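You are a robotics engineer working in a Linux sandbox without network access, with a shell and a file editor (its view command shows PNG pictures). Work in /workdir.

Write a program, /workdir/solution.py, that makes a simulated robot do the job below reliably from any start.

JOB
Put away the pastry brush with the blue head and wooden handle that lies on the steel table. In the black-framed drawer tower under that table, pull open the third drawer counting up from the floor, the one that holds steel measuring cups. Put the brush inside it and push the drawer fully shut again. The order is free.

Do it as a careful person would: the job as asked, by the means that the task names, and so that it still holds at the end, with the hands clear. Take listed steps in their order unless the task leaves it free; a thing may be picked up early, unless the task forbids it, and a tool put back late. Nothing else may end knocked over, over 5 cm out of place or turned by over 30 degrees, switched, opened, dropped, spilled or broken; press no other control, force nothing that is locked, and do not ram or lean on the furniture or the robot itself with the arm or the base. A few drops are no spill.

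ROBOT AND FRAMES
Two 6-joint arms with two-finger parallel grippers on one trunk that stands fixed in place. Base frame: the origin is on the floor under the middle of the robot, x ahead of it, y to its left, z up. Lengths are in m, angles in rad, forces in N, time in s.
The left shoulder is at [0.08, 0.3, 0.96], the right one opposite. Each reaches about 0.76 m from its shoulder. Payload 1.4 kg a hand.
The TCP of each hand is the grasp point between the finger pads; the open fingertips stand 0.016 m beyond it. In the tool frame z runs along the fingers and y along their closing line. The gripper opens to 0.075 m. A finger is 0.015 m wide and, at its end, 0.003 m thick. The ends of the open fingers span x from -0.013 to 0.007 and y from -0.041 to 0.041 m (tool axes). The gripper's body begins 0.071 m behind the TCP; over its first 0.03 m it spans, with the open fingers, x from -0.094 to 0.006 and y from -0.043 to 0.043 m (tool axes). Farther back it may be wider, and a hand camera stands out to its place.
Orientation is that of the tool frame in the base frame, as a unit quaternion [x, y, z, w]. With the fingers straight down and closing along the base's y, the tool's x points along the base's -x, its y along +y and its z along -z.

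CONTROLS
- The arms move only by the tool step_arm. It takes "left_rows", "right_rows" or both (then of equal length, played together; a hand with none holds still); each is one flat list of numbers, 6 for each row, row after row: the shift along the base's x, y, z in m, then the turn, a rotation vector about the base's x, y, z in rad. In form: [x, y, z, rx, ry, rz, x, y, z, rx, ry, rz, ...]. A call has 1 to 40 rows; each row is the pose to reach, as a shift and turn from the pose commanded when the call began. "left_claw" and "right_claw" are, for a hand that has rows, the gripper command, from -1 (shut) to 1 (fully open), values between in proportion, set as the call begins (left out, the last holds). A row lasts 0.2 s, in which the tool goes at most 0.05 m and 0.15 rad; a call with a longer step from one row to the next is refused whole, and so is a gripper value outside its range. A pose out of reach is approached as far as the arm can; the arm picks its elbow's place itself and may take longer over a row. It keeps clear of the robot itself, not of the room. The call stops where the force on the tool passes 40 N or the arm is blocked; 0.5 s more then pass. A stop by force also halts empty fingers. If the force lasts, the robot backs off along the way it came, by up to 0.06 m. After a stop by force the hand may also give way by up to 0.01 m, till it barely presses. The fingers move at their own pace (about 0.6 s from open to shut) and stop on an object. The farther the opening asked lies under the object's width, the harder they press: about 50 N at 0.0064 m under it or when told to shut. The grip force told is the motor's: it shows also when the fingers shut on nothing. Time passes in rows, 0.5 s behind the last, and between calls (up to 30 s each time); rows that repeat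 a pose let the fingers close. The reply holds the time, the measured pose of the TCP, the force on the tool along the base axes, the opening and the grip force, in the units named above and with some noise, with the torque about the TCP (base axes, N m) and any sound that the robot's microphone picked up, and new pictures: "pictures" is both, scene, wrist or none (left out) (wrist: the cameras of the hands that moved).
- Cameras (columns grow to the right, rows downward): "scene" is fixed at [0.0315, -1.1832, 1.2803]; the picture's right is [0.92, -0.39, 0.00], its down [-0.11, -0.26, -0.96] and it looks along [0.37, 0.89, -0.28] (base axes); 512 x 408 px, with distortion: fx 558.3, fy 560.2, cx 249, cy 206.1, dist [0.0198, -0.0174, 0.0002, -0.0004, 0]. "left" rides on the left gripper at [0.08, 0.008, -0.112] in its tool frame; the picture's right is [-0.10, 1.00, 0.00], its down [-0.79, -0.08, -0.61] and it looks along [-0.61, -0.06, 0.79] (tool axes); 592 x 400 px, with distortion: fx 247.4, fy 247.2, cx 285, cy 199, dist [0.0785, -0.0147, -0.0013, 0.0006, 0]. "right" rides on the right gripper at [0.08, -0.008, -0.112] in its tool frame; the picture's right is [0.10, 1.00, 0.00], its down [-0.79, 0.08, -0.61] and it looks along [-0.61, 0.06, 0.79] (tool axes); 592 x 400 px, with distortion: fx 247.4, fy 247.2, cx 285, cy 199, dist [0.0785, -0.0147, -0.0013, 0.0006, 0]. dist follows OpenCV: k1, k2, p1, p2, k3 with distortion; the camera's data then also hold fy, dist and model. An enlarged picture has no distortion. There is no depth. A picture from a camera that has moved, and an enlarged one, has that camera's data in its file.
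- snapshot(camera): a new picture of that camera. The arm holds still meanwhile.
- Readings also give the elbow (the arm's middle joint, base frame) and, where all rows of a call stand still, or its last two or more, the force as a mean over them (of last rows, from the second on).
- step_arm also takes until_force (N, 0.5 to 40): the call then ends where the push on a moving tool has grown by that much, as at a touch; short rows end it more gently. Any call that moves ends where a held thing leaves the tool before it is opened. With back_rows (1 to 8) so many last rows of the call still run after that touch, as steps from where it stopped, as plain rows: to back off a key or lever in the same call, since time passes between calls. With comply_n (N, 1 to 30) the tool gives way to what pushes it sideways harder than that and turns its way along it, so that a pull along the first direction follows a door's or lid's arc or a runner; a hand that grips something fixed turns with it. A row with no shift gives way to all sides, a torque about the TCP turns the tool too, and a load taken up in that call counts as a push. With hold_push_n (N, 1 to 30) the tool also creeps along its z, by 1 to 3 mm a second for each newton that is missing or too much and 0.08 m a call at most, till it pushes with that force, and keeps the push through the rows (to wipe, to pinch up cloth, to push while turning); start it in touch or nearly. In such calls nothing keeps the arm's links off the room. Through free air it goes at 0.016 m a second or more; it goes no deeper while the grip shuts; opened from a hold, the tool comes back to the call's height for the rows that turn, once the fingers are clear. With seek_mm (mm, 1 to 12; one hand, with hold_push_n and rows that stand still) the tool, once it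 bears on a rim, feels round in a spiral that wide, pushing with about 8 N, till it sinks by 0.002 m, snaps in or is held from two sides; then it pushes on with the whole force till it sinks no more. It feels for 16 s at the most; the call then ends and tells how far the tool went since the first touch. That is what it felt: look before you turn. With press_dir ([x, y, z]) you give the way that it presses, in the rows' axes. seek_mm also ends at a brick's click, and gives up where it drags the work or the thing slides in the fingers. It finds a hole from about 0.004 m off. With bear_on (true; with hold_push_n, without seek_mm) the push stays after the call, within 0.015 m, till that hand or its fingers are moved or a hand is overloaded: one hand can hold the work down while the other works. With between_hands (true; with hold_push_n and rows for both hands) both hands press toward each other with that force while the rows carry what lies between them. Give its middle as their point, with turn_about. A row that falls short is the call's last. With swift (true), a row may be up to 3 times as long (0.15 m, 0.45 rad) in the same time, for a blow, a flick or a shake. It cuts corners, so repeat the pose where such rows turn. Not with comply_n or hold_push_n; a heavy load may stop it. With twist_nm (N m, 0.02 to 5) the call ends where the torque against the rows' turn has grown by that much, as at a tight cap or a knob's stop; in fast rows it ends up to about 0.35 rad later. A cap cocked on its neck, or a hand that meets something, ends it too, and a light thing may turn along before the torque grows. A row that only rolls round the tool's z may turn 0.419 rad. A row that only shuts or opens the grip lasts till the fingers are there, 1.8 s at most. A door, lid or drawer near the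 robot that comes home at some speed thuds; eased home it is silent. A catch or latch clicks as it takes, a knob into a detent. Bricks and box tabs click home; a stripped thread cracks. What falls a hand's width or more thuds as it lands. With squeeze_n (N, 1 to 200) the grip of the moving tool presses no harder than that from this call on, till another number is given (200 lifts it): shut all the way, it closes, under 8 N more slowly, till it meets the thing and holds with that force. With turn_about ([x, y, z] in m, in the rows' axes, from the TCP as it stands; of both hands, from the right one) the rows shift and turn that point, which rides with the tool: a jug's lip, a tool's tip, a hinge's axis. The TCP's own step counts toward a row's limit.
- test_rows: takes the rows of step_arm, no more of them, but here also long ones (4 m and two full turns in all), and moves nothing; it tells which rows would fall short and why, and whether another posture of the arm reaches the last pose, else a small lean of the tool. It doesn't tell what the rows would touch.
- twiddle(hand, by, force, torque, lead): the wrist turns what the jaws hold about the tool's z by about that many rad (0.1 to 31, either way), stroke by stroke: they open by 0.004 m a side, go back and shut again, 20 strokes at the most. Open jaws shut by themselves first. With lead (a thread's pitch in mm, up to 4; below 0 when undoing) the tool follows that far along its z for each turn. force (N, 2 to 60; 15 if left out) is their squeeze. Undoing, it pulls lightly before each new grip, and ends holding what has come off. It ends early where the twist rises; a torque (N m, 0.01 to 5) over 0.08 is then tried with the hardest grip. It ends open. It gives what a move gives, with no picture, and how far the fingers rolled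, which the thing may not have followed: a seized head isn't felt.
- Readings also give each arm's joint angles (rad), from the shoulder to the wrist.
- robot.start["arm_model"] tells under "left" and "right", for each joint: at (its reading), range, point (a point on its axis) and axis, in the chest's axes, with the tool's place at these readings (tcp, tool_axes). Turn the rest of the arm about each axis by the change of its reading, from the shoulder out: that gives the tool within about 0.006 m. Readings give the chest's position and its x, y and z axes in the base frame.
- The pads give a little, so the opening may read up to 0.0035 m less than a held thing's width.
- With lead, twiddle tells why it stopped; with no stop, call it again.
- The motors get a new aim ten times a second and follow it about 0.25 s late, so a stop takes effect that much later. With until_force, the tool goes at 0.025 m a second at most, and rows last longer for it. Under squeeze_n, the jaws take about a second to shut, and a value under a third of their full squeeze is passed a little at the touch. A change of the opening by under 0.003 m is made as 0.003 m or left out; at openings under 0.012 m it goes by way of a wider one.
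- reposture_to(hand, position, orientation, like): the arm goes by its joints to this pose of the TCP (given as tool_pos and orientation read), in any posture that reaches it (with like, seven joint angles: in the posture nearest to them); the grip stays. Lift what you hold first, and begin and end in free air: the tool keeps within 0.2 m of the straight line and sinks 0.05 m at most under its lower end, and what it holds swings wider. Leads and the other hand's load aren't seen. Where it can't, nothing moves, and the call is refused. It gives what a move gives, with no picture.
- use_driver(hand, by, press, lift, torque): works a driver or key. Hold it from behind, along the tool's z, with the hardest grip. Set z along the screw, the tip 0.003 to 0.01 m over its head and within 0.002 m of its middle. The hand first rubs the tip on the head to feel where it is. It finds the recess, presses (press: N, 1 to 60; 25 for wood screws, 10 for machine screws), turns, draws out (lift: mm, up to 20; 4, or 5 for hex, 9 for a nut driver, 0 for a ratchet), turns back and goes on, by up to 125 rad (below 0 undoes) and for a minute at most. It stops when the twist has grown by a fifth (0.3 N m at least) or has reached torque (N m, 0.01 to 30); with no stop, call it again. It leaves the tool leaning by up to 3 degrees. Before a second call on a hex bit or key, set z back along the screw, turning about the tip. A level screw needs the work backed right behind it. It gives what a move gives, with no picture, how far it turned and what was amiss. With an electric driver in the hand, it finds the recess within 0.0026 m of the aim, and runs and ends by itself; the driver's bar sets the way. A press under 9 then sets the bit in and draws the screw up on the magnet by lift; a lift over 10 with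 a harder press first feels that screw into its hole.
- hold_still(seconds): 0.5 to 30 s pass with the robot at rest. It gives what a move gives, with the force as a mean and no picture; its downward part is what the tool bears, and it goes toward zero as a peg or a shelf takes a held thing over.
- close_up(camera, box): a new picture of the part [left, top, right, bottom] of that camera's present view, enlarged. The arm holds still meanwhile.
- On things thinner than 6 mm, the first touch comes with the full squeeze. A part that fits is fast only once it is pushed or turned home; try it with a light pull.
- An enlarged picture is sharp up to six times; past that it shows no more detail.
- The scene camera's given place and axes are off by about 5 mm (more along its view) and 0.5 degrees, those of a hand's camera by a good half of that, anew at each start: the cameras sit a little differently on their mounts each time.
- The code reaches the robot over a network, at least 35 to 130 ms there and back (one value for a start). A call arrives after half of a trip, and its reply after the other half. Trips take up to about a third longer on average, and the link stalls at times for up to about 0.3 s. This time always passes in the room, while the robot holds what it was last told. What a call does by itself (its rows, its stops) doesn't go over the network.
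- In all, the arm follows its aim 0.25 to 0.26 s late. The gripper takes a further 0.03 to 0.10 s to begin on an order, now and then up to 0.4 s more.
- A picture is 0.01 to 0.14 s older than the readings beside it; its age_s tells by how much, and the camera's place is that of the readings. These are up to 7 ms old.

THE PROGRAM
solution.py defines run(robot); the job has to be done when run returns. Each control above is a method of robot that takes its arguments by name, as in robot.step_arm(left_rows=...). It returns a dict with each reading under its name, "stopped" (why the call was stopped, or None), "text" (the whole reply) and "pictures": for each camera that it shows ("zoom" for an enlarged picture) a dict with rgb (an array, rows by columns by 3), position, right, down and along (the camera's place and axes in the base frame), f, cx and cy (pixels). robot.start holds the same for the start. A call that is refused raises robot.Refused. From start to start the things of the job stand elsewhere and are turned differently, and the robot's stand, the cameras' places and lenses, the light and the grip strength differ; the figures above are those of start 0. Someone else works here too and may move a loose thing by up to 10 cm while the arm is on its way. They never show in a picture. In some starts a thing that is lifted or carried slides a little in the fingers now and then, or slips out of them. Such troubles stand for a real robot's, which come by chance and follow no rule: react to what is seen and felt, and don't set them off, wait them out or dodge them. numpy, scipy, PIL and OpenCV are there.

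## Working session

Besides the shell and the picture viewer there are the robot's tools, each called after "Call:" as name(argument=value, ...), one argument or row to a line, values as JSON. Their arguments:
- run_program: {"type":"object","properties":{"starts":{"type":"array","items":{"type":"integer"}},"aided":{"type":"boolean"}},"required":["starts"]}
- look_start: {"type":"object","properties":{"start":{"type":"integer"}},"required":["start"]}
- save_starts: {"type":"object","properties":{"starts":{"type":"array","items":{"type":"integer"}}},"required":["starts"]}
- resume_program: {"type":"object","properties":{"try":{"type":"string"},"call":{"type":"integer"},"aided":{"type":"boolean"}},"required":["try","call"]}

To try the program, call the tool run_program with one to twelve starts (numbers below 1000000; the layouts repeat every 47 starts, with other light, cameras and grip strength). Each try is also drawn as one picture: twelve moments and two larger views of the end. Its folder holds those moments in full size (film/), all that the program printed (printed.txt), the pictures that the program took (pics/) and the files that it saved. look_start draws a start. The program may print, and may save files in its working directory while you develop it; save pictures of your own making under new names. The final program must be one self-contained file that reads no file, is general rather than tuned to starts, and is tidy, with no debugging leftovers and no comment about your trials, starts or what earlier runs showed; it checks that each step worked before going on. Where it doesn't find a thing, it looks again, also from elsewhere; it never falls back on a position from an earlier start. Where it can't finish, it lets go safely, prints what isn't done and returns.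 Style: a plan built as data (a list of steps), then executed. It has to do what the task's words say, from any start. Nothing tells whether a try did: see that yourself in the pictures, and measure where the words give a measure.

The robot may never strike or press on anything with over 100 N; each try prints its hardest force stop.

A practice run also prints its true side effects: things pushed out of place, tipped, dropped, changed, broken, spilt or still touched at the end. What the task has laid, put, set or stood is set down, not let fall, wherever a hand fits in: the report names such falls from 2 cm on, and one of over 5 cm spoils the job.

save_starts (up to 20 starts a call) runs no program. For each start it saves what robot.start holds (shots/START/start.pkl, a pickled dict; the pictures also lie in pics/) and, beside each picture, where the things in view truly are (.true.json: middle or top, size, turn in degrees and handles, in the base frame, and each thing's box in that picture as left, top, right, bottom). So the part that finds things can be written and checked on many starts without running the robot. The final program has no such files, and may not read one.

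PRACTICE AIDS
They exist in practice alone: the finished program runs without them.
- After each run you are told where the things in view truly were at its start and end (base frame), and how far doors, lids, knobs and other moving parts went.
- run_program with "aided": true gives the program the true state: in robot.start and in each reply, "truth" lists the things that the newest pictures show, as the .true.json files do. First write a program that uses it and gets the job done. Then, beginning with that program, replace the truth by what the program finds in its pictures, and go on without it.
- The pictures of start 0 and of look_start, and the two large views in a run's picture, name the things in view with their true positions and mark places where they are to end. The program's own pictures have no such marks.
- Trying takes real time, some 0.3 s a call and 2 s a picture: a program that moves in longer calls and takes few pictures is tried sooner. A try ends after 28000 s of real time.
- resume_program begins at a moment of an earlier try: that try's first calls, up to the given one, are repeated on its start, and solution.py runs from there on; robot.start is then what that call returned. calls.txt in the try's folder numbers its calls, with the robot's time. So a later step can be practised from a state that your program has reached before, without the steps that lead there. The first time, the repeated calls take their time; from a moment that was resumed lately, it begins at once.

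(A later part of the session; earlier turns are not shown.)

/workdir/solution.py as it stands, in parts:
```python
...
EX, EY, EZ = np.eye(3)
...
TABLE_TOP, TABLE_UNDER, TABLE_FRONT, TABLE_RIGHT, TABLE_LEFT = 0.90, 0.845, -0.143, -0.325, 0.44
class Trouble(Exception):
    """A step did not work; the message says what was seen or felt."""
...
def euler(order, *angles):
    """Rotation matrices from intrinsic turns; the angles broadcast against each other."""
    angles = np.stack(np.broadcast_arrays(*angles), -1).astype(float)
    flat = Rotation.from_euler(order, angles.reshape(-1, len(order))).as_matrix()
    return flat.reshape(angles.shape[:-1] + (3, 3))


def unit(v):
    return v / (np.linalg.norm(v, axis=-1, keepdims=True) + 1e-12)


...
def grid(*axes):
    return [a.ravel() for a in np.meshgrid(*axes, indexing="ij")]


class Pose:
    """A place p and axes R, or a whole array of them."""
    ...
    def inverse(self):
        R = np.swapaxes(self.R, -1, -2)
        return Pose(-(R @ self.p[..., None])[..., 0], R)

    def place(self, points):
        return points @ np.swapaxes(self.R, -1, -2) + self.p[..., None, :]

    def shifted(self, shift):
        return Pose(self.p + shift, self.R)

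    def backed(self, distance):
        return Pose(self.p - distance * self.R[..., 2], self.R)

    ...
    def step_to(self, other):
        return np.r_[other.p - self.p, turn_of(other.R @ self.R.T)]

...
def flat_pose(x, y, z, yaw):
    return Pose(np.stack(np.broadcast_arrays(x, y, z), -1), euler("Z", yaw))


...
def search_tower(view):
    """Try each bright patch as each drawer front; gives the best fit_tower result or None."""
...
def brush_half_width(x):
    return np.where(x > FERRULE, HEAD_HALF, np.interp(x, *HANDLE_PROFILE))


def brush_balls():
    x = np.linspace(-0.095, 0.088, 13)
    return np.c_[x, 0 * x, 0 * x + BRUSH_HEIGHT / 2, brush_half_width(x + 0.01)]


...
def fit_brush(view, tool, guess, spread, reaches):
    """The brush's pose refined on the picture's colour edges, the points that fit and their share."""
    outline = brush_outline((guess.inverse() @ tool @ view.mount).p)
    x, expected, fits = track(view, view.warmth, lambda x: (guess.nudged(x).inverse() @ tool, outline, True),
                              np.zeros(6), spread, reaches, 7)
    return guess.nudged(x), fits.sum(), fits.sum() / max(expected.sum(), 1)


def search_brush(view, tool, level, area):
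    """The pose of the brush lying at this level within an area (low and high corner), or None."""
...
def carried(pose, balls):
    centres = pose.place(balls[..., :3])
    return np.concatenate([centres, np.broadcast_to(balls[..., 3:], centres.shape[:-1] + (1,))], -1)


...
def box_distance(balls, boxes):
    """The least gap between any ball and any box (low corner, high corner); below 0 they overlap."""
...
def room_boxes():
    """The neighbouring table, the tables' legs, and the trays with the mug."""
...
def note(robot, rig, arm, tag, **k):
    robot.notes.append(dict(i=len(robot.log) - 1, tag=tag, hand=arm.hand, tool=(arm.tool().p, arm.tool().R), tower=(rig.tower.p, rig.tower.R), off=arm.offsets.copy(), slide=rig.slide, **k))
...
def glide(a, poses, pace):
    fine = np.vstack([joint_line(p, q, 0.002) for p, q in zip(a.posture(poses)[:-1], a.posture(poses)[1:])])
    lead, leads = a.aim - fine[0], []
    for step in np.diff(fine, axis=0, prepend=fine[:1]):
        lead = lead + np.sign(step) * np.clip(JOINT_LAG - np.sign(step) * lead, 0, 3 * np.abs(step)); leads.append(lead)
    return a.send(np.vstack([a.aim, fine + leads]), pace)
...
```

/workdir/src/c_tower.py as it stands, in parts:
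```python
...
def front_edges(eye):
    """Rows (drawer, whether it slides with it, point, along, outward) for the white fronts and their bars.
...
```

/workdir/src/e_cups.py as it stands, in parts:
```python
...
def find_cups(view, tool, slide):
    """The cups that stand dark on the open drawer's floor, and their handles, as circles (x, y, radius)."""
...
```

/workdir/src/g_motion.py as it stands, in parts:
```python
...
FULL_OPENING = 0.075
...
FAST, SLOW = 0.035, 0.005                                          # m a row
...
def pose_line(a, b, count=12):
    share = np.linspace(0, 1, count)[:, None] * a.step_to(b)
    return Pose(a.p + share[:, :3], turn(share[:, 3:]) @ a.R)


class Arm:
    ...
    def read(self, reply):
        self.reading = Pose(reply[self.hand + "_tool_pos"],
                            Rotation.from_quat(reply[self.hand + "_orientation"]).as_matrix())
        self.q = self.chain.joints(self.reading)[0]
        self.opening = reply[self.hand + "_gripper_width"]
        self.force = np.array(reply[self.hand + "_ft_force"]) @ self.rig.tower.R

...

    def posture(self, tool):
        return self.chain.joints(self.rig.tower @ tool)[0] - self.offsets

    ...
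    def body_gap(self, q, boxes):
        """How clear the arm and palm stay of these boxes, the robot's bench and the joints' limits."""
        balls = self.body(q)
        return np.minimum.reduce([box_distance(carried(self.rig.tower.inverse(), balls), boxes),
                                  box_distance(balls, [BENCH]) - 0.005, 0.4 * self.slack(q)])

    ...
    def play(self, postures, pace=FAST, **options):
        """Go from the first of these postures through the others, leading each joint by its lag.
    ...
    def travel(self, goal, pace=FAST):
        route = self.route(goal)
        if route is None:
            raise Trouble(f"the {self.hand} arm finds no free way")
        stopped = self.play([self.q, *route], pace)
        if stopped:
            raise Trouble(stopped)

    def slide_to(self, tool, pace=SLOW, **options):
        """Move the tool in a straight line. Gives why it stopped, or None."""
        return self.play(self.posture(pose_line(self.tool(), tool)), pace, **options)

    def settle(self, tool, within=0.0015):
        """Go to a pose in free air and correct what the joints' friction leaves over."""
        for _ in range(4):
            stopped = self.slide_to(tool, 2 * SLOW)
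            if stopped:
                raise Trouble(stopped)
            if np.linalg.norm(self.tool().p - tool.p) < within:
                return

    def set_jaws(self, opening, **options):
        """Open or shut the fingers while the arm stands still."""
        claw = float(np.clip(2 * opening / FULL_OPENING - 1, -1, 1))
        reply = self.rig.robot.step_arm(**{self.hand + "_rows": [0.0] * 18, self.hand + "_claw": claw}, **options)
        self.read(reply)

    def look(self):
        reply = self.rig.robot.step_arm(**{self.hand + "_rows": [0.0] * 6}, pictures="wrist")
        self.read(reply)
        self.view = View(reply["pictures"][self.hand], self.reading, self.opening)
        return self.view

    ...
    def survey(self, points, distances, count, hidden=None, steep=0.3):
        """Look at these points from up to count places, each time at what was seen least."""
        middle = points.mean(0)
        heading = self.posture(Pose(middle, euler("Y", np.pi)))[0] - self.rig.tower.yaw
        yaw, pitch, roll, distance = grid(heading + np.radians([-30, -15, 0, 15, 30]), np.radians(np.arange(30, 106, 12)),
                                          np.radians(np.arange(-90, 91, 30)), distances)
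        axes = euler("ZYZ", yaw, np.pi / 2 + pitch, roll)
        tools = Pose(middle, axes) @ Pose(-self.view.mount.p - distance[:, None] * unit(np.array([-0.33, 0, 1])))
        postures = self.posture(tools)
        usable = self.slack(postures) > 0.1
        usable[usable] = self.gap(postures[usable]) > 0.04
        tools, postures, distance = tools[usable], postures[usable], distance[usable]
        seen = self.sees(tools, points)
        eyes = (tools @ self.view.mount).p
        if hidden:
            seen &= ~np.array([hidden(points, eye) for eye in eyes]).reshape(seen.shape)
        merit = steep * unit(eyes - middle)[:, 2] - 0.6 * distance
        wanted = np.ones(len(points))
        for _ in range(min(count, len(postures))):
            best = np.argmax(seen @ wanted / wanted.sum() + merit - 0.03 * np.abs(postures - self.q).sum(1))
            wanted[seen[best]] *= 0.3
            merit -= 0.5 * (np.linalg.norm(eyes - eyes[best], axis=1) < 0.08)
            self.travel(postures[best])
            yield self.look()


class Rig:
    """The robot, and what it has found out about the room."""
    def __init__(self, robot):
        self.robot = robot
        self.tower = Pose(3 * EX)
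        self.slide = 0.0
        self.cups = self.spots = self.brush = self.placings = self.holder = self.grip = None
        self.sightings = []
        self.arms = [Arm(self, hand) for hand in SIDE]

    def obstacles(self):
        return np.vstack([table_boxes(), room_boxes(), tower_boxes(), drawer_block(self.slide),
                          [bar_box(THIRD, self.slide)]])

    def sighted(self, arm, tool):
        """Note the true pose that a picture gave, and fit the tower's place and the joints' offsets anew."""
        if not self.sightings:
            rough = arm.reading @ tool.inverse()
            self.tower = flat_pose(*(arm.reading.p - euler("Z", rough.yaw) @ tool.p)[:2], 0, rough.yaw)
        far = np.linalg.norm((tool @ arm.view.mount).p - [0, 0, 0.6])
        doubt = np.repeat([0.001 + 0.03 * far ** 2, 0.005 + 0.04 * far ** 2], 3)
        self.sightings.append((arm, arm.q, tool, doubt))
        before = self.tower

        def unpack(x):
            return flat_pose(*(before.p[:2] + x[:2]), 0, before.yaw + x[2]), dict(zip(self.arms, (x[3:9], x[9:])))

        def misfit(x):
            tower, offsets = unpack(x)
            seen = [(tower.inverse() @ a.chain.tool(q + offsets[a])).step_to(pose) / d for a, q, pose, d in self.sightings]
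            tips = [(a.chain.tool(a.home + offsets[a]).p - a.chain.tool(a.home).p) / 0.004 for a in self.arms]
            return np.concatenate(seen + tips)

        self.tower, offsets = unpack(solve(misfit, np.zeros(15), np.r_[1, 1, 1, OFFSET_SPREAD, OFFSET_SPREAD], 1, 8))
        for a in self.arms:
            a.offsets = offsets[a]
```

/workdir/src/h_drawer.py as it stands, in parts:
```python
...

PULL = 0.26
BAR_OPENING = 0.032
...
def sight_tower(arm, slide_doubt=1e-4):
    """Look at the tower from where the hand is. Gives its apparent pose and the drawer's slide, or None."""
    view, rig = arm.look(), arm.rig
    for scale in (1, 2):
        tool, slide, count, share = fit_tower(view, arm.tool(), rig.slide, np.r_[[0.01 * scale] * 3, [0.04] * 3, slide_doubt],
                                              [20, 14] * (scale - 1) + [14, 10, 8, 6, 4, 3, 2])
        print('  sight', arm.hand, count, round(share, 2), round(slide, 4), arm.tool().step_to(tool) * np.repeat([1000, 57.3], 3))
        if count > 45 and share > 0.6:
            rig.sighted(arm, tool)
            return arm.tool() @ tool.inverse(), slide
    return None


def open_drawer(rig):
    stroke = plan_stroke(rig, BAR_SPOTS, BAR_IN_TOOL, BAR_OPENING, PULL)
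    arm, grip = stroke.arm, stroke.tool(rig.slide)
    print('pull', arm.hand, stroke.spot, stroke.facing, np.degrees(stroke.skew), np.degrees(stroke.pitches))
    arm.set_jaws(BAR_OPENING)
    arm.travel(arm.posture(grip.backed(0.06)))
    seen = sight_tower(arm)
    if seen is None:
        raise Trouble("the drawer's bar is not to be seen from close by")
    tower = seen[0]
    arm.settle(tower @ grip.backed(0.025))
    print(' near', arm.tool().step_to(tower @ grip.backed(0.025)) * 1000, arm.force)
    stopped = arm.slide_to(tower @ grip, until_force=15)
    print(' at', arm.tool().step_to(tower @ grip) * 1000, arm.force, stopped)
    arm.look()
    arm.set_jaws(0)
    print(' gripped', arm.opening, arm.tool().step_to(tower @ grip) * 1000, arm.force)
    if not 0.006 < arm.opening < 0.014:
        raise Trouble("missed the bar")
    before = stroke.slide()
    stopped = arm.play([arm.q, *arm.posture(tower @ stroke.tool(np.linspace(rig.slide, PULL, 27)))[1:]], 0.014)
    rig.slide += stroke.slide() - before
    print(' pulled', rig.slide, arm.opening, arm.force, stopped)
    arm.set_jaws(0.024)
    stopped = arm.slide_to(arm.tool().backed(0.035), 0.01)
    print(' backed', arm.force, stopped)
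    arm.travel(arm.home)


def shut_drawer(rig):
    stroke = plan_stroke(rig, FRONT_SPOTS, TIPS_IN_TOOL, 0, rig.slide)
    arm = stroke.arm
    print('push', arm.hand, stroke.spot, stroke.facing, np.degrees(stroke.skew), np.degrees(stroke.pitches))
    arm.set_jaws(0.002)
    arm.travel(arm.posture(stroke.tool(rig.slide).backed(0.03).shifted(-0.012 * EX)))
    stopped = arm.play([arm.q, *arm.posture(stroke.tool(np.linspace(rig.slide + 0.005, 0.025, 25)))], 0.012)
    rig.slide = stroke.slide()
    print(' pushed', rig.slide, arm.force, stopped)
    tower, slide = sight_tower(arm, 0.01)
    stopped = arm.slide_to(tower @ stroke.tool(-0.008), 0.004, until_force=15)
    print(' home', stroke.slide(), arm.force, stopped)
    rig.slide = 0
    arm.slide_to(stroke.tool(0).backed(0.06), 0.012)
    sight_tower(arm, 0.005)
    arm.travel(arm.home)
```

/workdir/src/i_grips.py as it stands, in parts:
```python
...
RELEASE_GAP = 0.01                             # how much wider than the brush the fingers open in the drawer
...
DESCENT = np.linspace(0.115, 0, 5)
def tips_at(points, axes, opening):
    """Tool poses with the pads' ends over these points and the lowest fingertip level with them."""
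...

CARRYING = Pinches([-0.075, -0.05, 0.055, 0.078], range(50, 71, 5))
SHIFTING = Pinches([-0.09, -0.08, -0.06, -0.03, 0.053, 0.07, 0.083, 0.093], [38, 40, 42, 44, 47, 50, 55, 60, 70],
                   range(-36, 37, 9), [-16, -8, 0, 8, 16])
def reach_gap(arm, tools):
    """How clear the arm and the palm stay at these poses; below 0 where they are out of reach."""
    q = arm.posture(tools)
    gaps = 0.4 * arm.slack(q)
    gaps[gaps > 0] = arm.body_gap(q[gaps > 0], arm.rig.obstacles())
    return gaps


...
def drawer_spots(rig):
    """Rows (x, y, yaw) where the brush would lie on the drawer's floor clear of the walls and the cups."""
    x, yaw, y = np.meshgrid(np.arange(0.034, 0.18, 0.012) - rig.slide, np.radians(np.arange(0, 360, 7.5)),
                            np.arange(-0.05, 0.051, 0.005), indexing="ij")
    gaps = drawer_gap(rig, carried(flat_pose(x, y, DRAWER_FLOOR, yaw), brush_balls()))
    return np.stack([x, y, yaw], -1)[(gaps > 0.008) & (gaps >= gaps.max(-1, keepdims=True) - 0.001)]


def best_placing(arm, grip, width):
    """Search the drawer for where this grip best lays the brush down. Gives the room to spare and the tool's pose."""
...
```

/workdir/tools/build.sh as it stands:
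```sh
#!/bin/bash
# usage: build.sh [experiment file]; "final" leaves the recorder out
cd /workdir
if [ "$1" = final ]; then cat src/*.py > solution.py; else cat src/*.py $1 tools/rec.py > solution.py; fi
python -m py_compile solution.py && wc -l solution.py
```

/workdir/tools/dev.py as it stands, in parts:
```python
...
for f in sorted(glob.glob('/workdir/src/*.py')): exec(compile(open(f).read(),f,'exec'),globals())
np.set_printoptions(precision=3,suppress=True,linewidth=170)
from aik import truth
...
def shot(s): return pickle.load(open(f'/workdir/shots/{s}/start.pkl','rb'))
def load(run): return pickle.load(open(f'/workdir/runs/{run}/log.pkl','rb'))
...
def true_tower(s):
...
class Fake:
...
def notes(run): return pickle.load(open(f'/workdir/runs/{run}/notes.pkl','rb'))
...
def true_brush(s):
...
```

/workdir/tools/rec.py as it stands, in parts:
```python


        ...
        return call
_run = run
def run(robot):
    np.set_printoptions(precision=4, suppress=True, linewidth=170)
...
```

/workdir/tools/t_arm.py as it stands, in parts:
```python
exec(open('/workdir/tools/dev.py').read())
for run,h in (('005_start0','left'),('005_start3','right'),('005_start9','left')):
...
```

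```bash
cd /workdir; sed -i 's/range(50, 71, 5))/range(45, 66, 5))/' src/i_grips.py
cat > src/j_fetch.py <<'E'

# ---------------------------------------------------------------- getting hold of the brush

TABLE_AREA = np.array([[TABLE_FRONT - 0.05, TABLE_RIGHT - 0.1], [0.45, 0.3]])
TIP_RISE = 0.003          # the fingertips meet the table this far above the fitted brush's underside
LOOK_RISE = 0.07


def sight_brush(arm):
    """Look for the brush on the table from where the hand is. Gives whether it was seen."""
    rig = arm.rig
    pose = search_brush(arm.look(), arm.tool(), TABLE_TOP, TABLE_AREA)
    note(arm, 'brush', pose)  #dbg
    if pose is not None:
        rig.brush = pose
    return pose is not None


def find_brush(rig):
    """Look over the table from one place after another till the brush is seen."""
    x, y = grid(np.linspace(-0.12, 0.24, 8), np.linspace(-0.31, 0.04, 8))
    points = np.c_[x, y, 0 * x + TABLE_TOP]
    for arm in sorted(rig.arms, key=lambda a: np.linalg.norm(a.base() - points.mean(0))):
        rig.call_on(arm)
        arm.set_jaws(FULL_OPENING)
        for _ in arm.survey(points, [0.35, 0.42, 0.5], 4, lambda p, eye: unit(eye - p)[:, 2] < 0.35, 0.6):
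            if sight_brush(arm):
                return
    raise Trouble("the brush is not to be seen on the table")


def hover(arm, grip, opening):
    """Bring the fingers close over their place at the brush. Gives whether the brush still lies as planned."""
    rig, planned = arm.rig, arm.rig.brush
    rig.call_on(arm)
    arm.set_jaws(opening)
    arm.travel(arm.posture((planned @ grip).backed(0.025).shifted(LOOK_RISE * EZ)))
    if not sight_brush(arm):
        find_brush(rig)
        return False
    change = planned.step_to(rig.brush)
    if (np.linalg.norm(change[:2]) > 0.03 or abs(change[5]) > 0.2
            or reach_gap(arm, (rig.brush @ grip).shifted(np.outer([TIP_RISE], EZ)))[0] < 0.002):
        return False
    arm.settle((rig.brush @ grip).shifted(0.026 * EZ).backed(0.006))
    pose, count, share = fit_brush(arm.look(), arm.tool(), rig.brush, [0.006, 0.006, 0.004, 0.012, 0.012, 0.05], (14, 10, 7, 5, 3, 2))
    note(arm, 'close', pose, count=count, share=share)  #dbg
    if count > 14 and share > 0.5:
        rig.brush = pose
    return True


def touch_down(arm, tool):
    """Lower the fingertips till they just rest. Gives how far above the table they came to lie."""
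    tool = tool.shifted(TIP_RISE * EZ)
    arm.settle(tool.shifted(0.016 * EZ))
    arm.glide(tool.shifted(-0.004 * EZ))
    height = arm.tool().p[2] - tool.p[2]
    print('  touch', arm.tool().step_to(tool) * np.repeat([1000, 57.3], 3), arm.force)  #dbg
    return height


def pinch(arm, pinches, k):
    """Pinch the brush where it lies. Gives whether the fingers hold it."""
    grip, width = pinches.tools[k], pinches.width[k]
    print(f' pinch {arm.hand} station {pinches.station[k]} pitch/skew/tilt', np.degrees([pinches.pitch[k], pinches.skew[k], pinches.tilt[k]]))  #dbg
    if not hover(arm, grip, pinches.opening[k]):
        return False
    if touch_down(arm, arm.rig.brush @ grip) < 0.007:
        arm.set_jaws(0)
        print('  closed', arm.opening, width)  #dbg
        arm.look(); note(arm, 'pinched', arm.rig.brush)  #dbg
        if 0.6 * width < arm.opening < pinches.opening[k] - 0.008:
            return True
    leave_brush(arm, pinches.opening[k])
    return False


def leave_brush(arm, opening):
    """Let go, rise and look where the brush lies now."""
    arm.set_jaws(opening)
    arm.glide(arm.tool().shifted(0.025 * EZ), 0.008)
    arm.glide(arm.tool().backed(0.025).shifted((LOOK_RISE - 0.025) * EZ), 0.015)
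    if not sight_brush(arm):
        find_brush(arm.rig)


def carrying_merit(arm, brushes):
    """For each pose of the brush and each carrying grip, how well it can be both taken and laid down."""
    room = arm.rig.placings[arm.hand]
    good = np.flatnonzero(room >= max(r.max() for r in arm.rig.placings.values()) - 0.005)
    merits = np.full((len(brushes.p), len(room)), -1.0)
    if len(good):
        gaps = reach_gap(arm, brushes[:, None] @ CARRYING.tools[good])
        merits[:, good] = np.where(gaps > 0.008, room[good] + 0.3 * np.minimum(gaps, 0.03) + 0.02, gaps - 0.008)
    return merits


def shift_brush(arm, k):
    """Slide the pinched brush to the table's edge, where a carrying grip can take it."""
    rig = arm.rig
    grip = Pose(SHIFTING.station[k] * EX, euler("Z", -SHIFTING.skew[k])) @ Pose(-SHIFTING.station[k] * EX) @ SHIFTING.tools[k]
    x, y, heading = grid([TABLE_FRONT - 0.015, TABLE_FRONT + 0.015], np.arange(-0.26, 0.07, 0.03), np.radians(np.arange(-50, 61, 10)))
    ends = flat_pose(x, y, rig.brush.p[2], heading)
    goals = ends @ Pose(0.09 * EX, euler("Z", np.pi * (SHIFTING.station[k] > 0)))
    swept = np.array([[0.2 * np.cos(a), 0.2 * np.sin(a), 0.01, 0.02] for a in (-abs(SHIFTING.skew[k]), 0, abs(SHIFTING.skew[k]))])
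    safe = (box_distance(carried(ends, swept), room_boxes()) > 0.015) & (x + 0.07 * np.cos(np.abs(heading) + abs(SHIFTING.skew[k])) > TABLE_FRONT + 0.025)
    goals = goals[safe & (reach_gap(arm, goals @ grip) > min(0.012, arm.body_gap(arm.q, rig.obstacles()) - 0.003))]
    if len(goals.p):
        merits = np.max([carrying_merit(a, goals).max(1) + 0.003 * (a is arm) for a in rig.arms], 0)
        goal = goals[np.argmax(merits - 0.02 * np.linalg.norm((goals @ grip).p - arm.tool().p, axis=1))]
        print('  shift to', goal.p, np.degrees(goal.yaw), merits.max())  #dbg
        tool = Pose(np.r_[(goal @ grip).p[:2], arm.tool().p[2]], (goal @ grip).R)
        arm.glide(arm.tool().shifted(0.01 * EZ))
        arm.glide(tool.shifted(0.01 * EZ), 0.012)
        arm.glide(tool)
        arm.look(); note(arm, 'shifted', goal)  #dbg
    leave_brush(arm, SHIFTING.opening[k])


def plan_rake(arm):
    """How best to reach over the brush with shut fingers and draw it nearer.

    Gives the merit, the tool's pose in the brush's frame and the pull.
    """
    brush = arm.rig.brush
    station, swerve, pitch, roll = grid([-0.078, -0.06, -0.03, 0, 0.03, 0.06, 0.078], np.radians(np.arange(-30, 31, 10)),
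                                        np.radians(np.arange(25, 60, 3)), np.radians(np.arange(-90, 91, 15)))
    met = brush.place(np.outer(station, EX))
    away = met - arm.base()
    heading = np.arctan2(away[:, 1], away[:, 0]) + swerve
    way = np.c_[np.cos(heading), np.sin(heading), 0 * heading]
    across = np.abs(np.sin(heading - brush.yaw))
    beyond = (brush_half_width(station) + 0.012 - 0.006 * across) / np.maximum(across, 0.3) + 0.004
    tools = tips_at(met + beyond[:, None] * way, euler("ZYZ", heading, np.pi / 2 + pitch, roll), 0)
    slope = pitch - 0.31 * np.abs(np.sin(roll))
    pull = np.minimum.reduce([
        0 * heading + 0.09, (np.minimum(met[:, 0] - 0.025, brush.p[0] - 0.05) - TABLE_FRONT) / np.maximum(way[:, 0], 0.05),
        (np.minimum(met[:, 1] - 0.05, brush.p[1] - 0.06) - TABLE_RIGHT) / np.maximum(way[:, 1], 0.05),
        (0.06 - met[:, 1]) / np.maximum(-way[:, 1], 0.05)])
    gaps = reach_gap(arm, tools)
    merit = (np.minimum(slope, 0.5) * across + 1.2 * np.abs(station) + 2 * pull + 3 * np.minimum(gaps, 0.02)
             - 1.0 * np.linalg.norm(away, axis=1) + 0.7)
    merit[(gaps < 0.006) | (pull < 0.03) | (across < 0.5) | (slope < 0.17)] = -1
    best = np.argmax(merit)
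    print(f' rake? {arm.hand} merit {merit[best]:.2f} station {station[best]} pull {pull[best]:.3f} gap {gaps[best]:.3f} across {across[best]:.2f} swerve/pitch/roll', np.degrees([swerve[best], pitch[best], roll[best]]))  #dbg
    return merit[best], brush.inverse() @ tools[best], -pull[best] * way[best]


def rake_brush(arm, grip, pull):
    if hover(arm, grip, 0.002):
        tool = arm.rig.brush @ grip
        height = touch_down(arm, tool)
        tool = tool.shifted((TIP_RISE + max(height - 0.008, -0.002)) * EZ)
        arm.play(arm.posture(pose_line(tool, tool.shifted(pull))), 0.008)
        print('  raked', arm.tool().step_to(tool.shifted(pull)) * 1000, arm.force)  #dbg
        arm.look(); note(arm, 'raked', None)  #dbg
        leave_brush(arm, 0.002)


def pick_up_brush(rig):
    """Take the brush with a grip that can lay it down in the drawer, drawing it nearer first where needed."""
    find_brush(rig)
    pinches_missed = 0
    for _ in range(14):
        print('brush', rig.brush.p, np.degrees(rig.brush.yaw), truthb(rig))  #dbg
        merits = np.array([carrying_merit(arm, rig.brush[None])[0] for arm in rig.arms])
        if merits.max() > 0:
            i, k = np.unravel_index(np.argmax(merits), merits.shape)
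            if pinch(rig.arms[i], CARRYING, k) and lift_brush(rig.arms[i], k):
                return
            continue
        gaps = np.array([reach_gap(arm, rig.brush @ SHIFTING.tools) for arm in rig.arms])
        merits = (1 + 10 * np.minimum(gaps, 0.02) - 0.8 * np.abs(SHIFTING.skew) - 1.5 * np.abs(SHIFTING.tilt)
                  - 12 * np.maximum(np.abs(SHIFTING.station) - 0.08, 0) - 0.15 * pinches_missed)
        merits[gaps < 0.004] = -1
        raker, (rake_merit, grip, pull) = max(((arm, plan_rake(arm)) for arm in rig.arms), key=lambda item: item[1][0])
        print(' pinch merit', merits.max())  #dbg
        if max(merits.max(), rake_merit) <= -1:
            raise Trouble("the brush lies out of reach")
        if rake_merit > merits.max():
            rake_brush(raker, grip, pull)
        else:
            i, k = np.unravel_index(np.argmax(merits), merits.shape)
            if pinch(rig.arms[i], SHIFTING, k):
                shift_brush(rig.arms[i], k)
            else:
                pinches_missed += 1
    raise Trouble("the fingers got no good hold of the brush")
E
cat > src/k_place.py <<'E'

# ---------------------------------------------------------------- laying it in the drawer

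def lift_brush(arm, k):
    rig = arm.rig
    rig.holder, rig.grip, rig.width = arm, rig.brush.inverse() @ arm.tool(), arm.opening
    arm.load = carried(rig.grip.inverse(), brush_balls())
    arm.glide(arm.tool().shifted(0.05 * EZ).backed(0.01), 0.008)
    arm.look(); note(arm, 'held', arm.tool() @ rig.grip.inverse())  #dbg
    print('  lifted', arm.opening, truthb(rig))  #dbg
    if arm.opening > rig.width - 0.004:
        return True
    arm.load = arm.load[:0]
    leave_brush(arm, 0.04)
    return False


def drawer_points(rig):
    x, y = grid(np.linspace(0.02, 0.2, 5), np.linspace(-0.13, 0.13, 6))
    return np.c_[x - rig.slide, y, 0 * x + 0.54]


def inspect_drawer(rig):
    """Find the cups, and work out how much room each grip would have beside them."""
    for arm in sorted(rig.arms, key=lambda a: np.linalg.norm(a.base() - drawer_points(rig).mean(0))):
        rig.call_on(arm)
        arm.set_jaws(FULL_OPENING)
        for _ in arm.survey(drawer_points(rig), [0.26, 0.32, 0.38], 3, steep=0.6):
            seen = sight_tower(arm, 0.01)
            if seen is None:
                continue
            rig.slide = seen[1]
            rig.cups = find_cups(arm.view, seen[0].inverse() @ arm.tool(), rig.slide)
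            print('cups', (rig.cups + [rig.slide, 0, 0])[::5])  #dbg
            if len(rig.cups):
                rig.spots = drawer_spots(rig)
                rig.placings = {a.hand: np.array([best_placing(a, CARRYING.tools[k], width)[0] for k, width in enumerate(CARRYING.width)])
                                for a in rig.arms}
                print({h: np.round(r * 1000).astype(int).tolist() for h, r in rig.placings.items()})  #dbg
                return
    raise Trouble("no measuring cups are to be seen in the drawer")


def lay_brush(rig):
    arm = rig.holder
    room, tool = best_placing(arm, rig.grip, rig.width)
    print('place', room, (tool @ rig.grip.inverse()).p + [rig.slide, 0, 0], Rotation.from_matrix((tool @ rig.grip.inverse()).R).as_euler('ZYX', True))  #dbg
    arm.travel(arm.posture(tool.shifted(DESCENT[0] * EZ)))
    seen = sight_tower(arm, 0.003)
    note(arm, 'held', arm.tool() @ rig.grip.inverse())  #dbg
    print('  over', arm.opening, truthb(rig))  #dbg
    if seen is not None:
        tool = seen[0] @ tool.shifted((rig.slide - seen[1]) * EX)
    arm.settle(tool.shifted(DESCENT[0] * EZ))
    arm.glide(tool.shifted(0.03 * EZ), 0.008)
    arm.settle(tool.shifted(0.03 * EZ))
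    arm.look(); note(arm, 'held', arm.tool() @ rig.grip.inverse())  #dbg
    arm.glide(tool.shifted(-0.002 * EZ))
    arm.look(); note(arm, 'held', arm.tool() @ rig.grip.inverse())  #dbg
    print('  down', arm.tool().step_to(tool) * np.repeat([1000, 57.3], 3), arm.force, arm.opening, truthb(rig))  #dbg
    arm.set_jaws(rig.width + RELEASE_GAP + 0.002)
    arm.load = arm.load[:0]
    arm.glide(tool.shifted(DESCENT[0] * EZ), 0.012)
    arm.look(); note(arm, 'laid', tool @ rig.grip.inverse())  #dbg
    print('  laid', truthb(rig))  #dbg
E
cat > src/l_plan.py <<'E'

# ---------------------------------------------------------------- the job

def find_tower(rig):
    for arm in rig.arms:
        fit = search_tower(arm.view)
        if fit:
            rig.sighted(arm, fit[0])
    points = front_edges(np.array([-0.3, 0, 0.8]))[:, 2:5]
    points = points[points[:, 2] > 0.28][::4]
    for arm in rig.arms:
        rig.call_on(arm)
        for _ in arm.survey(points, [0.28, 0.34, 0.4], 2, behind_table):
            sight_tower(arm)


def clear_hands(rig):
    rig.call_on(None)


PLAN = [
    ("find the drawer tower", find_tower),
    ("pull the third drawer open", open_drawer),
    ("find room beside the measuring cups", inspect_drawer),
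    ("pick up the brush", pick_up_brush),
    ("lay the brush in the drawer", lay_brush),
    ("push the drawer shut", shut_drawer),
    ("take the hands away", clear_hands),
]


def run(robot):
    rig = Rig(robot)
    for name, step in PLAN:
        print('==', name, len(robot.log))  #dbg
        try:
            step(rig)
        except Trouble as trouble:
            print(f"Could not {name}: {trouble}")
            return
E
python - <<'E'
s=open('/workdir/src/g_motion.py').read()
s=s.replace('''    def settle(self''','''    def glide(self, tool, pace=SLOW):
        stopped = self.slide_to(tool, pace)
        if stopped:
            raise Trouble(stopped)

    def settle(self''')
s=s.replace('''            stopped = self.slide_to(tool, 2 * SLOW)
            if stopped:
                raise Trouble(stopped)
            if np.linalg''','''            self.glide(tool, 2 * SLOW)
            if np.linalg''')
s=s.replace("            yield self.look()\n","            yield\n").replace('"""Look at these points from up to count places, each time at what was seen least."""','"""Bring the camera to up to count places from which it sees these points, those least seen first."""')
s=s.replace('''    def posture(self''','''    def base(self):
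        return (self.rig.tower.inverse() @ Pose(self.chain.base)).p

    def posture(self''')
s=s.replace('''    def sighted(self''','''    def call_on(self, worker):
        """Send every other arm back to where it began."""
        for arm in self.arms:
            if arm is not worker and np.abs(arm.q - arm.home).max() > 0.08:
                arm.travel(arm.home)

    def sighted(self''')
s=s.replace("self.holder = self.grip = None","self.holder = self.grip = self.width = None")
open('/workdir/src/g_motion.py','w').write(s)
s=open('/workdir/src/h_drawer.py').read()
import re
s=s.replace("    arm.set_jaws(BAR_OPENING)","    rig.call_on(arm)\n    arm.set_jaws(BAR_OPENING)").replace("    arm.set_jaws(0.002)","    rig.call_on(arm)\n    arm.set_jaws(0.002)").replace("    arm.travel(arm.home)\n","")
s=re.sub(r"(\n\s*print\(.*)",r"\1  #dbg",s)
s=s.replace("        if count > 45 and","        note(arm, 'tower', None, fit=(tool.p, tool.R), fslide=slide, count=count, share=share)  #dbg\n        if count > 45 and")
s=s.replace("PULL = 0.26","PULL = 0.268")
open('/workdir/src/h_drawer.py','w').write(s)
s=open('/workdir/tools/rec.py').read()
s=s.replace("_run = run\n",'''def note(arm, tag, pose, **k):
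    r = arm.rig.robot; t = arm.tool()
    r.notes.append(dict(i=len(r.log) - 1, tag=tag, hand=arm.hand, tool=(t.p, t.R), tower=(arm.rig.tower.p, arm.rig.tower.R), off=arm.offsets.copy(), slide=arm.rig.slide, pose=None if pose is None else (pose.p, pose.R), **k))
def truthb(rig):
    b = [t for o in rig.robot.log for t in o[2].get('truth', []) if t['name'] == 'pastry brush']
    if not b: return ''
    b = b[-1]; return 'true', (rig.tower.inverse() @ Pose(b['centre'])).p, round(b['yaw'] - np.degrees(rig.tower.yaw)), b['tilt']
_run = run
''')
open('/workdir/tools/rec.py','w').write(s)
open('/workdir/tools/build.sh','w').write('''#!/bin/bash
# usage: build.sh [experiment file]; "final" leaves the recorder and the debug lines out
cd /workdir
if [ "$1" = final ]; then cat src/*.py | grep -v '#dbg' > solution.py; else cat src/*.py $1 tools/rec.py > solution.py; fi
python -m py_compile solution.py && wc -l solution.py
''')
s=open('/workdir/tools/dev.py').read()
s=s.replace("np.set_printoptions","def note(*a,**k): pass\ndef truthb(r): return ''\nnp.set_printoptions",1)
open('/workdir/tools/dev.py','w').write(s)
E
tools/build.sh; cd tools; cat > t_dec.py <<'E'
from dev import *
rig=Rig(Fake(shot(0))); rig.slide=0.258
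rig.cups=np.array([[0.106,0.055,0.039],[0.16,0.061,0.008],[0.19,0.064,0.008],[0.127,-0.076,0.039],[0.181,-0.066,0.008],[0.21,-0.059,0.008]])-[rig.slide,0,0]
rig.spots=drawer_spots(rig)
import os
cache=pickle.load(open('pl.pkl','rb')) if os.path.exists('pl.pkl') else {}
for s in map(int,sys.argv[1:]):
    rig.tower=true_tower(s); rig.brush=true_brush(s); key=tuple(rig.tower.p.round(2))
    if key not in cache: cache[key]={a.hand: np.array([best_placing(a, CARRYING.tools[k], w)[0] for k, w in enumerate(CARRYING.width)]) for a in rig.arms}; pickle.dump(cache,open('pl.pkl','wb'))
    rig.placings=cache[key]
    merits = np.array([carrying_merit(arm, rig.brush[None])[0] for arm in rig.arms]); i,k=np.unravel_index(np.argmax(merits), merits.shape)
    if merits.max()>0: print(s,'DIRECT',rig.arms[i].hand,CARRYING.station[k],np.degrees(CARRYING.pitch[k]).round(),merits.max().round(3)); continue
    gaps = np.array([reach_gap(arm, rig.brush @ SHIFTING.tools) for arm in rig.arms])
    merits = (1 + 10 * np.minimum(gaps, 0.02) - 0.8 * np.abs(SHIFTING.skew) - 1.5 * np.abs(SHIFTING.tilt)- 12 * np.maximum(np.abs(SHIFTING.station) - 0.08, 0)); merits[gaps<0.004]=-1
    i,k=np.unravel_index(np.argmax(merits), merits.shape)
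    print(s,'pinch %.2f'%merits.max(),rig.arms[i].hand,SHIFTING.station[k],np.degrees([SHIFTING.pitch[k],SHIFTING.skew[k],SHIFTING.tilt[k]]),gaps[i,k].round(3))
    if merits.max()<0.95:
        for a in rig.arms: plan_rake(a)
E
time python t_dec.py $(seq 0 36) | grep -v 'merit -1'
```

```text
1373 solution.py
0 DIRECT right -0.05 55.0 0.041
1 DIRECT right -0.075 55.0 0.04
2 DIRECT right -0.05 55.0 0.041
3 pinch 0.71 right 0.083 [40.  9.  8.] 0.008
 rake? right merit 0.85 station 0.078 pull 0.090 gap 0.034 across 0.98 swerve/pitch/roll [ 30.  46. -90.]
4 pinch 0.95 right -0.08 [44. 18.  0.] 0.022
 rake? right merit 0.89 station -0.078 pull 0.085 gap 0.031 across 0.95 swerve/pitch/roll [ 10.  43. -45.]
5 DIRECT right 0.055 50.0 0.038
6 DIRECT right 0.055 60.0 0.037
7 pinch 0.16 left 0.07 [38. 36. 16.] 0.008
 rake? left merit 0.77 station 0.078 pull 0.090 gap 0.014 across 0.99 swerve/pitch/roll [ 30.  43. -90.]
8 DIRECT right 0.078 55.0 0.037
9 DIRECT right 0.078 55.0 0.037
10 DIRECT right -0.075 55.0 0.04
11 DIRECT left 0.055 50.0 0.038
12 DIRECT left 0.055 55.0 0.036
13 DIRECT right -0.075 50.0 0.041
14 DIRECT right -0.05 55.0 0.041
15 DIRECT right -0.075 55.0 0.038
16 DIRECT right 0.078 55.0 0.037
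17 DIRECT right -0.075 55.0 0.04
18 DIRECT right 0.055 50.0 0.038
19 DIRECT right 0.078 50.0 0.038
20 DIRECT right -0.075 45.0 0.037
21 pinch 1.20 left 0.07 [44.  0.  0.] 0.02
22 pinch 1.20 left -0.08 [38.  0.  0.] 0.029
23 DIRECT right -0.05 55.0 0.041
24 DIRECT right -0.075 55.0 0.04
25 pinch 0.52 right -0.08 [44. 18. 16.] 0.019
 rake? right merit 0.75 station -0.078 pull 0.090 gap 0.031 across 0.73 swerve/pitch/roll [-20.  43.  45.]
26 pinch 1.07 left -0.08 [38.  9.  0.] 0.022
27 pinch 0.77 left 0.07 [44. 27.  0.] 0.015
 rake? left merit 0.82 station 0.078 pull 0.090 gap 0.031 across 0.88 swerve/pitch/roll [ 30.  46. -75.]
 rake? right merit 0.89 station 0.078 pull 0.090 gap 0.031 across 1.00 swerve/pitch/roll [  0.  43. -45.]
28 DIRECT right -0.05 55.0 0.041
29 DIRECT right 0.055 50.0 0.036
30 pinch 0.70 left -0.06 [47. 36.  0.] 0.022
 rake? left merit 0.87 station -0.078 pull 0.070 gap 0.022 across 1.00 swerve/pitch/roll [30. 40. 30.]
 rake? right merit 0.85 station 0.078 pull 0.070 gap 0.021 across 1.00 swerve/pitch/roll [-10.  43.  30.]
31 pinch 1.07 right -0.08 [55. -9.  0.] 0.027
32 DIRECT left 0.055 50.0 0.037
33 pinch 0.13 right -0.03 [38. 36. 16.] 0.005
 rake? left merit 0.51 station -0.078 pull 0.090 gap 0.013 across 0.93 swerve/pitch/roll [ 30.  31. -90.]
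 rake? right merit 0.87 station -0.078 pull 0.090 gap 0.027 across 1.00 swerve/pitch/roll [  0.  46. -75.]
34 pinch 0.38 right 0.07 [42. 27. 16.] 0.018
 rake? left merit 0.52 station 0.078 pull 0.090 gap 0.011 across 0.77 swerve/pitch/roll [ 30.  34. -90.]
 rake? right merit 0.87 station 0.078 pull 0.090 gap 0.040 across 1.00 swerve/pitch/roll [ 20.  46. -75.]
35 pinch 0.00 right 0.093 [ 38. -36. -16.] 0.008
 rake? right merit 0.49 station 0.078 pull 0.043 gap 0.014 across 0.94 swerve/pitch/roll [-30.  34.  75.]
36 DIRECT right -0.075 55.0 0.04
real	2m18.899s
user	2m18.677s
sys	0m0.206s
```

```bash
cd /workdir; sed -i 's/\[38, 40, 42, 44, 47, 50, 55, 60, 70\]/[26, 30, 34, 38, 41, 44, 47, 50, 55, 62]/' src/i_grips.py; tools/build.sh
```

```text
1373 solution.py
```

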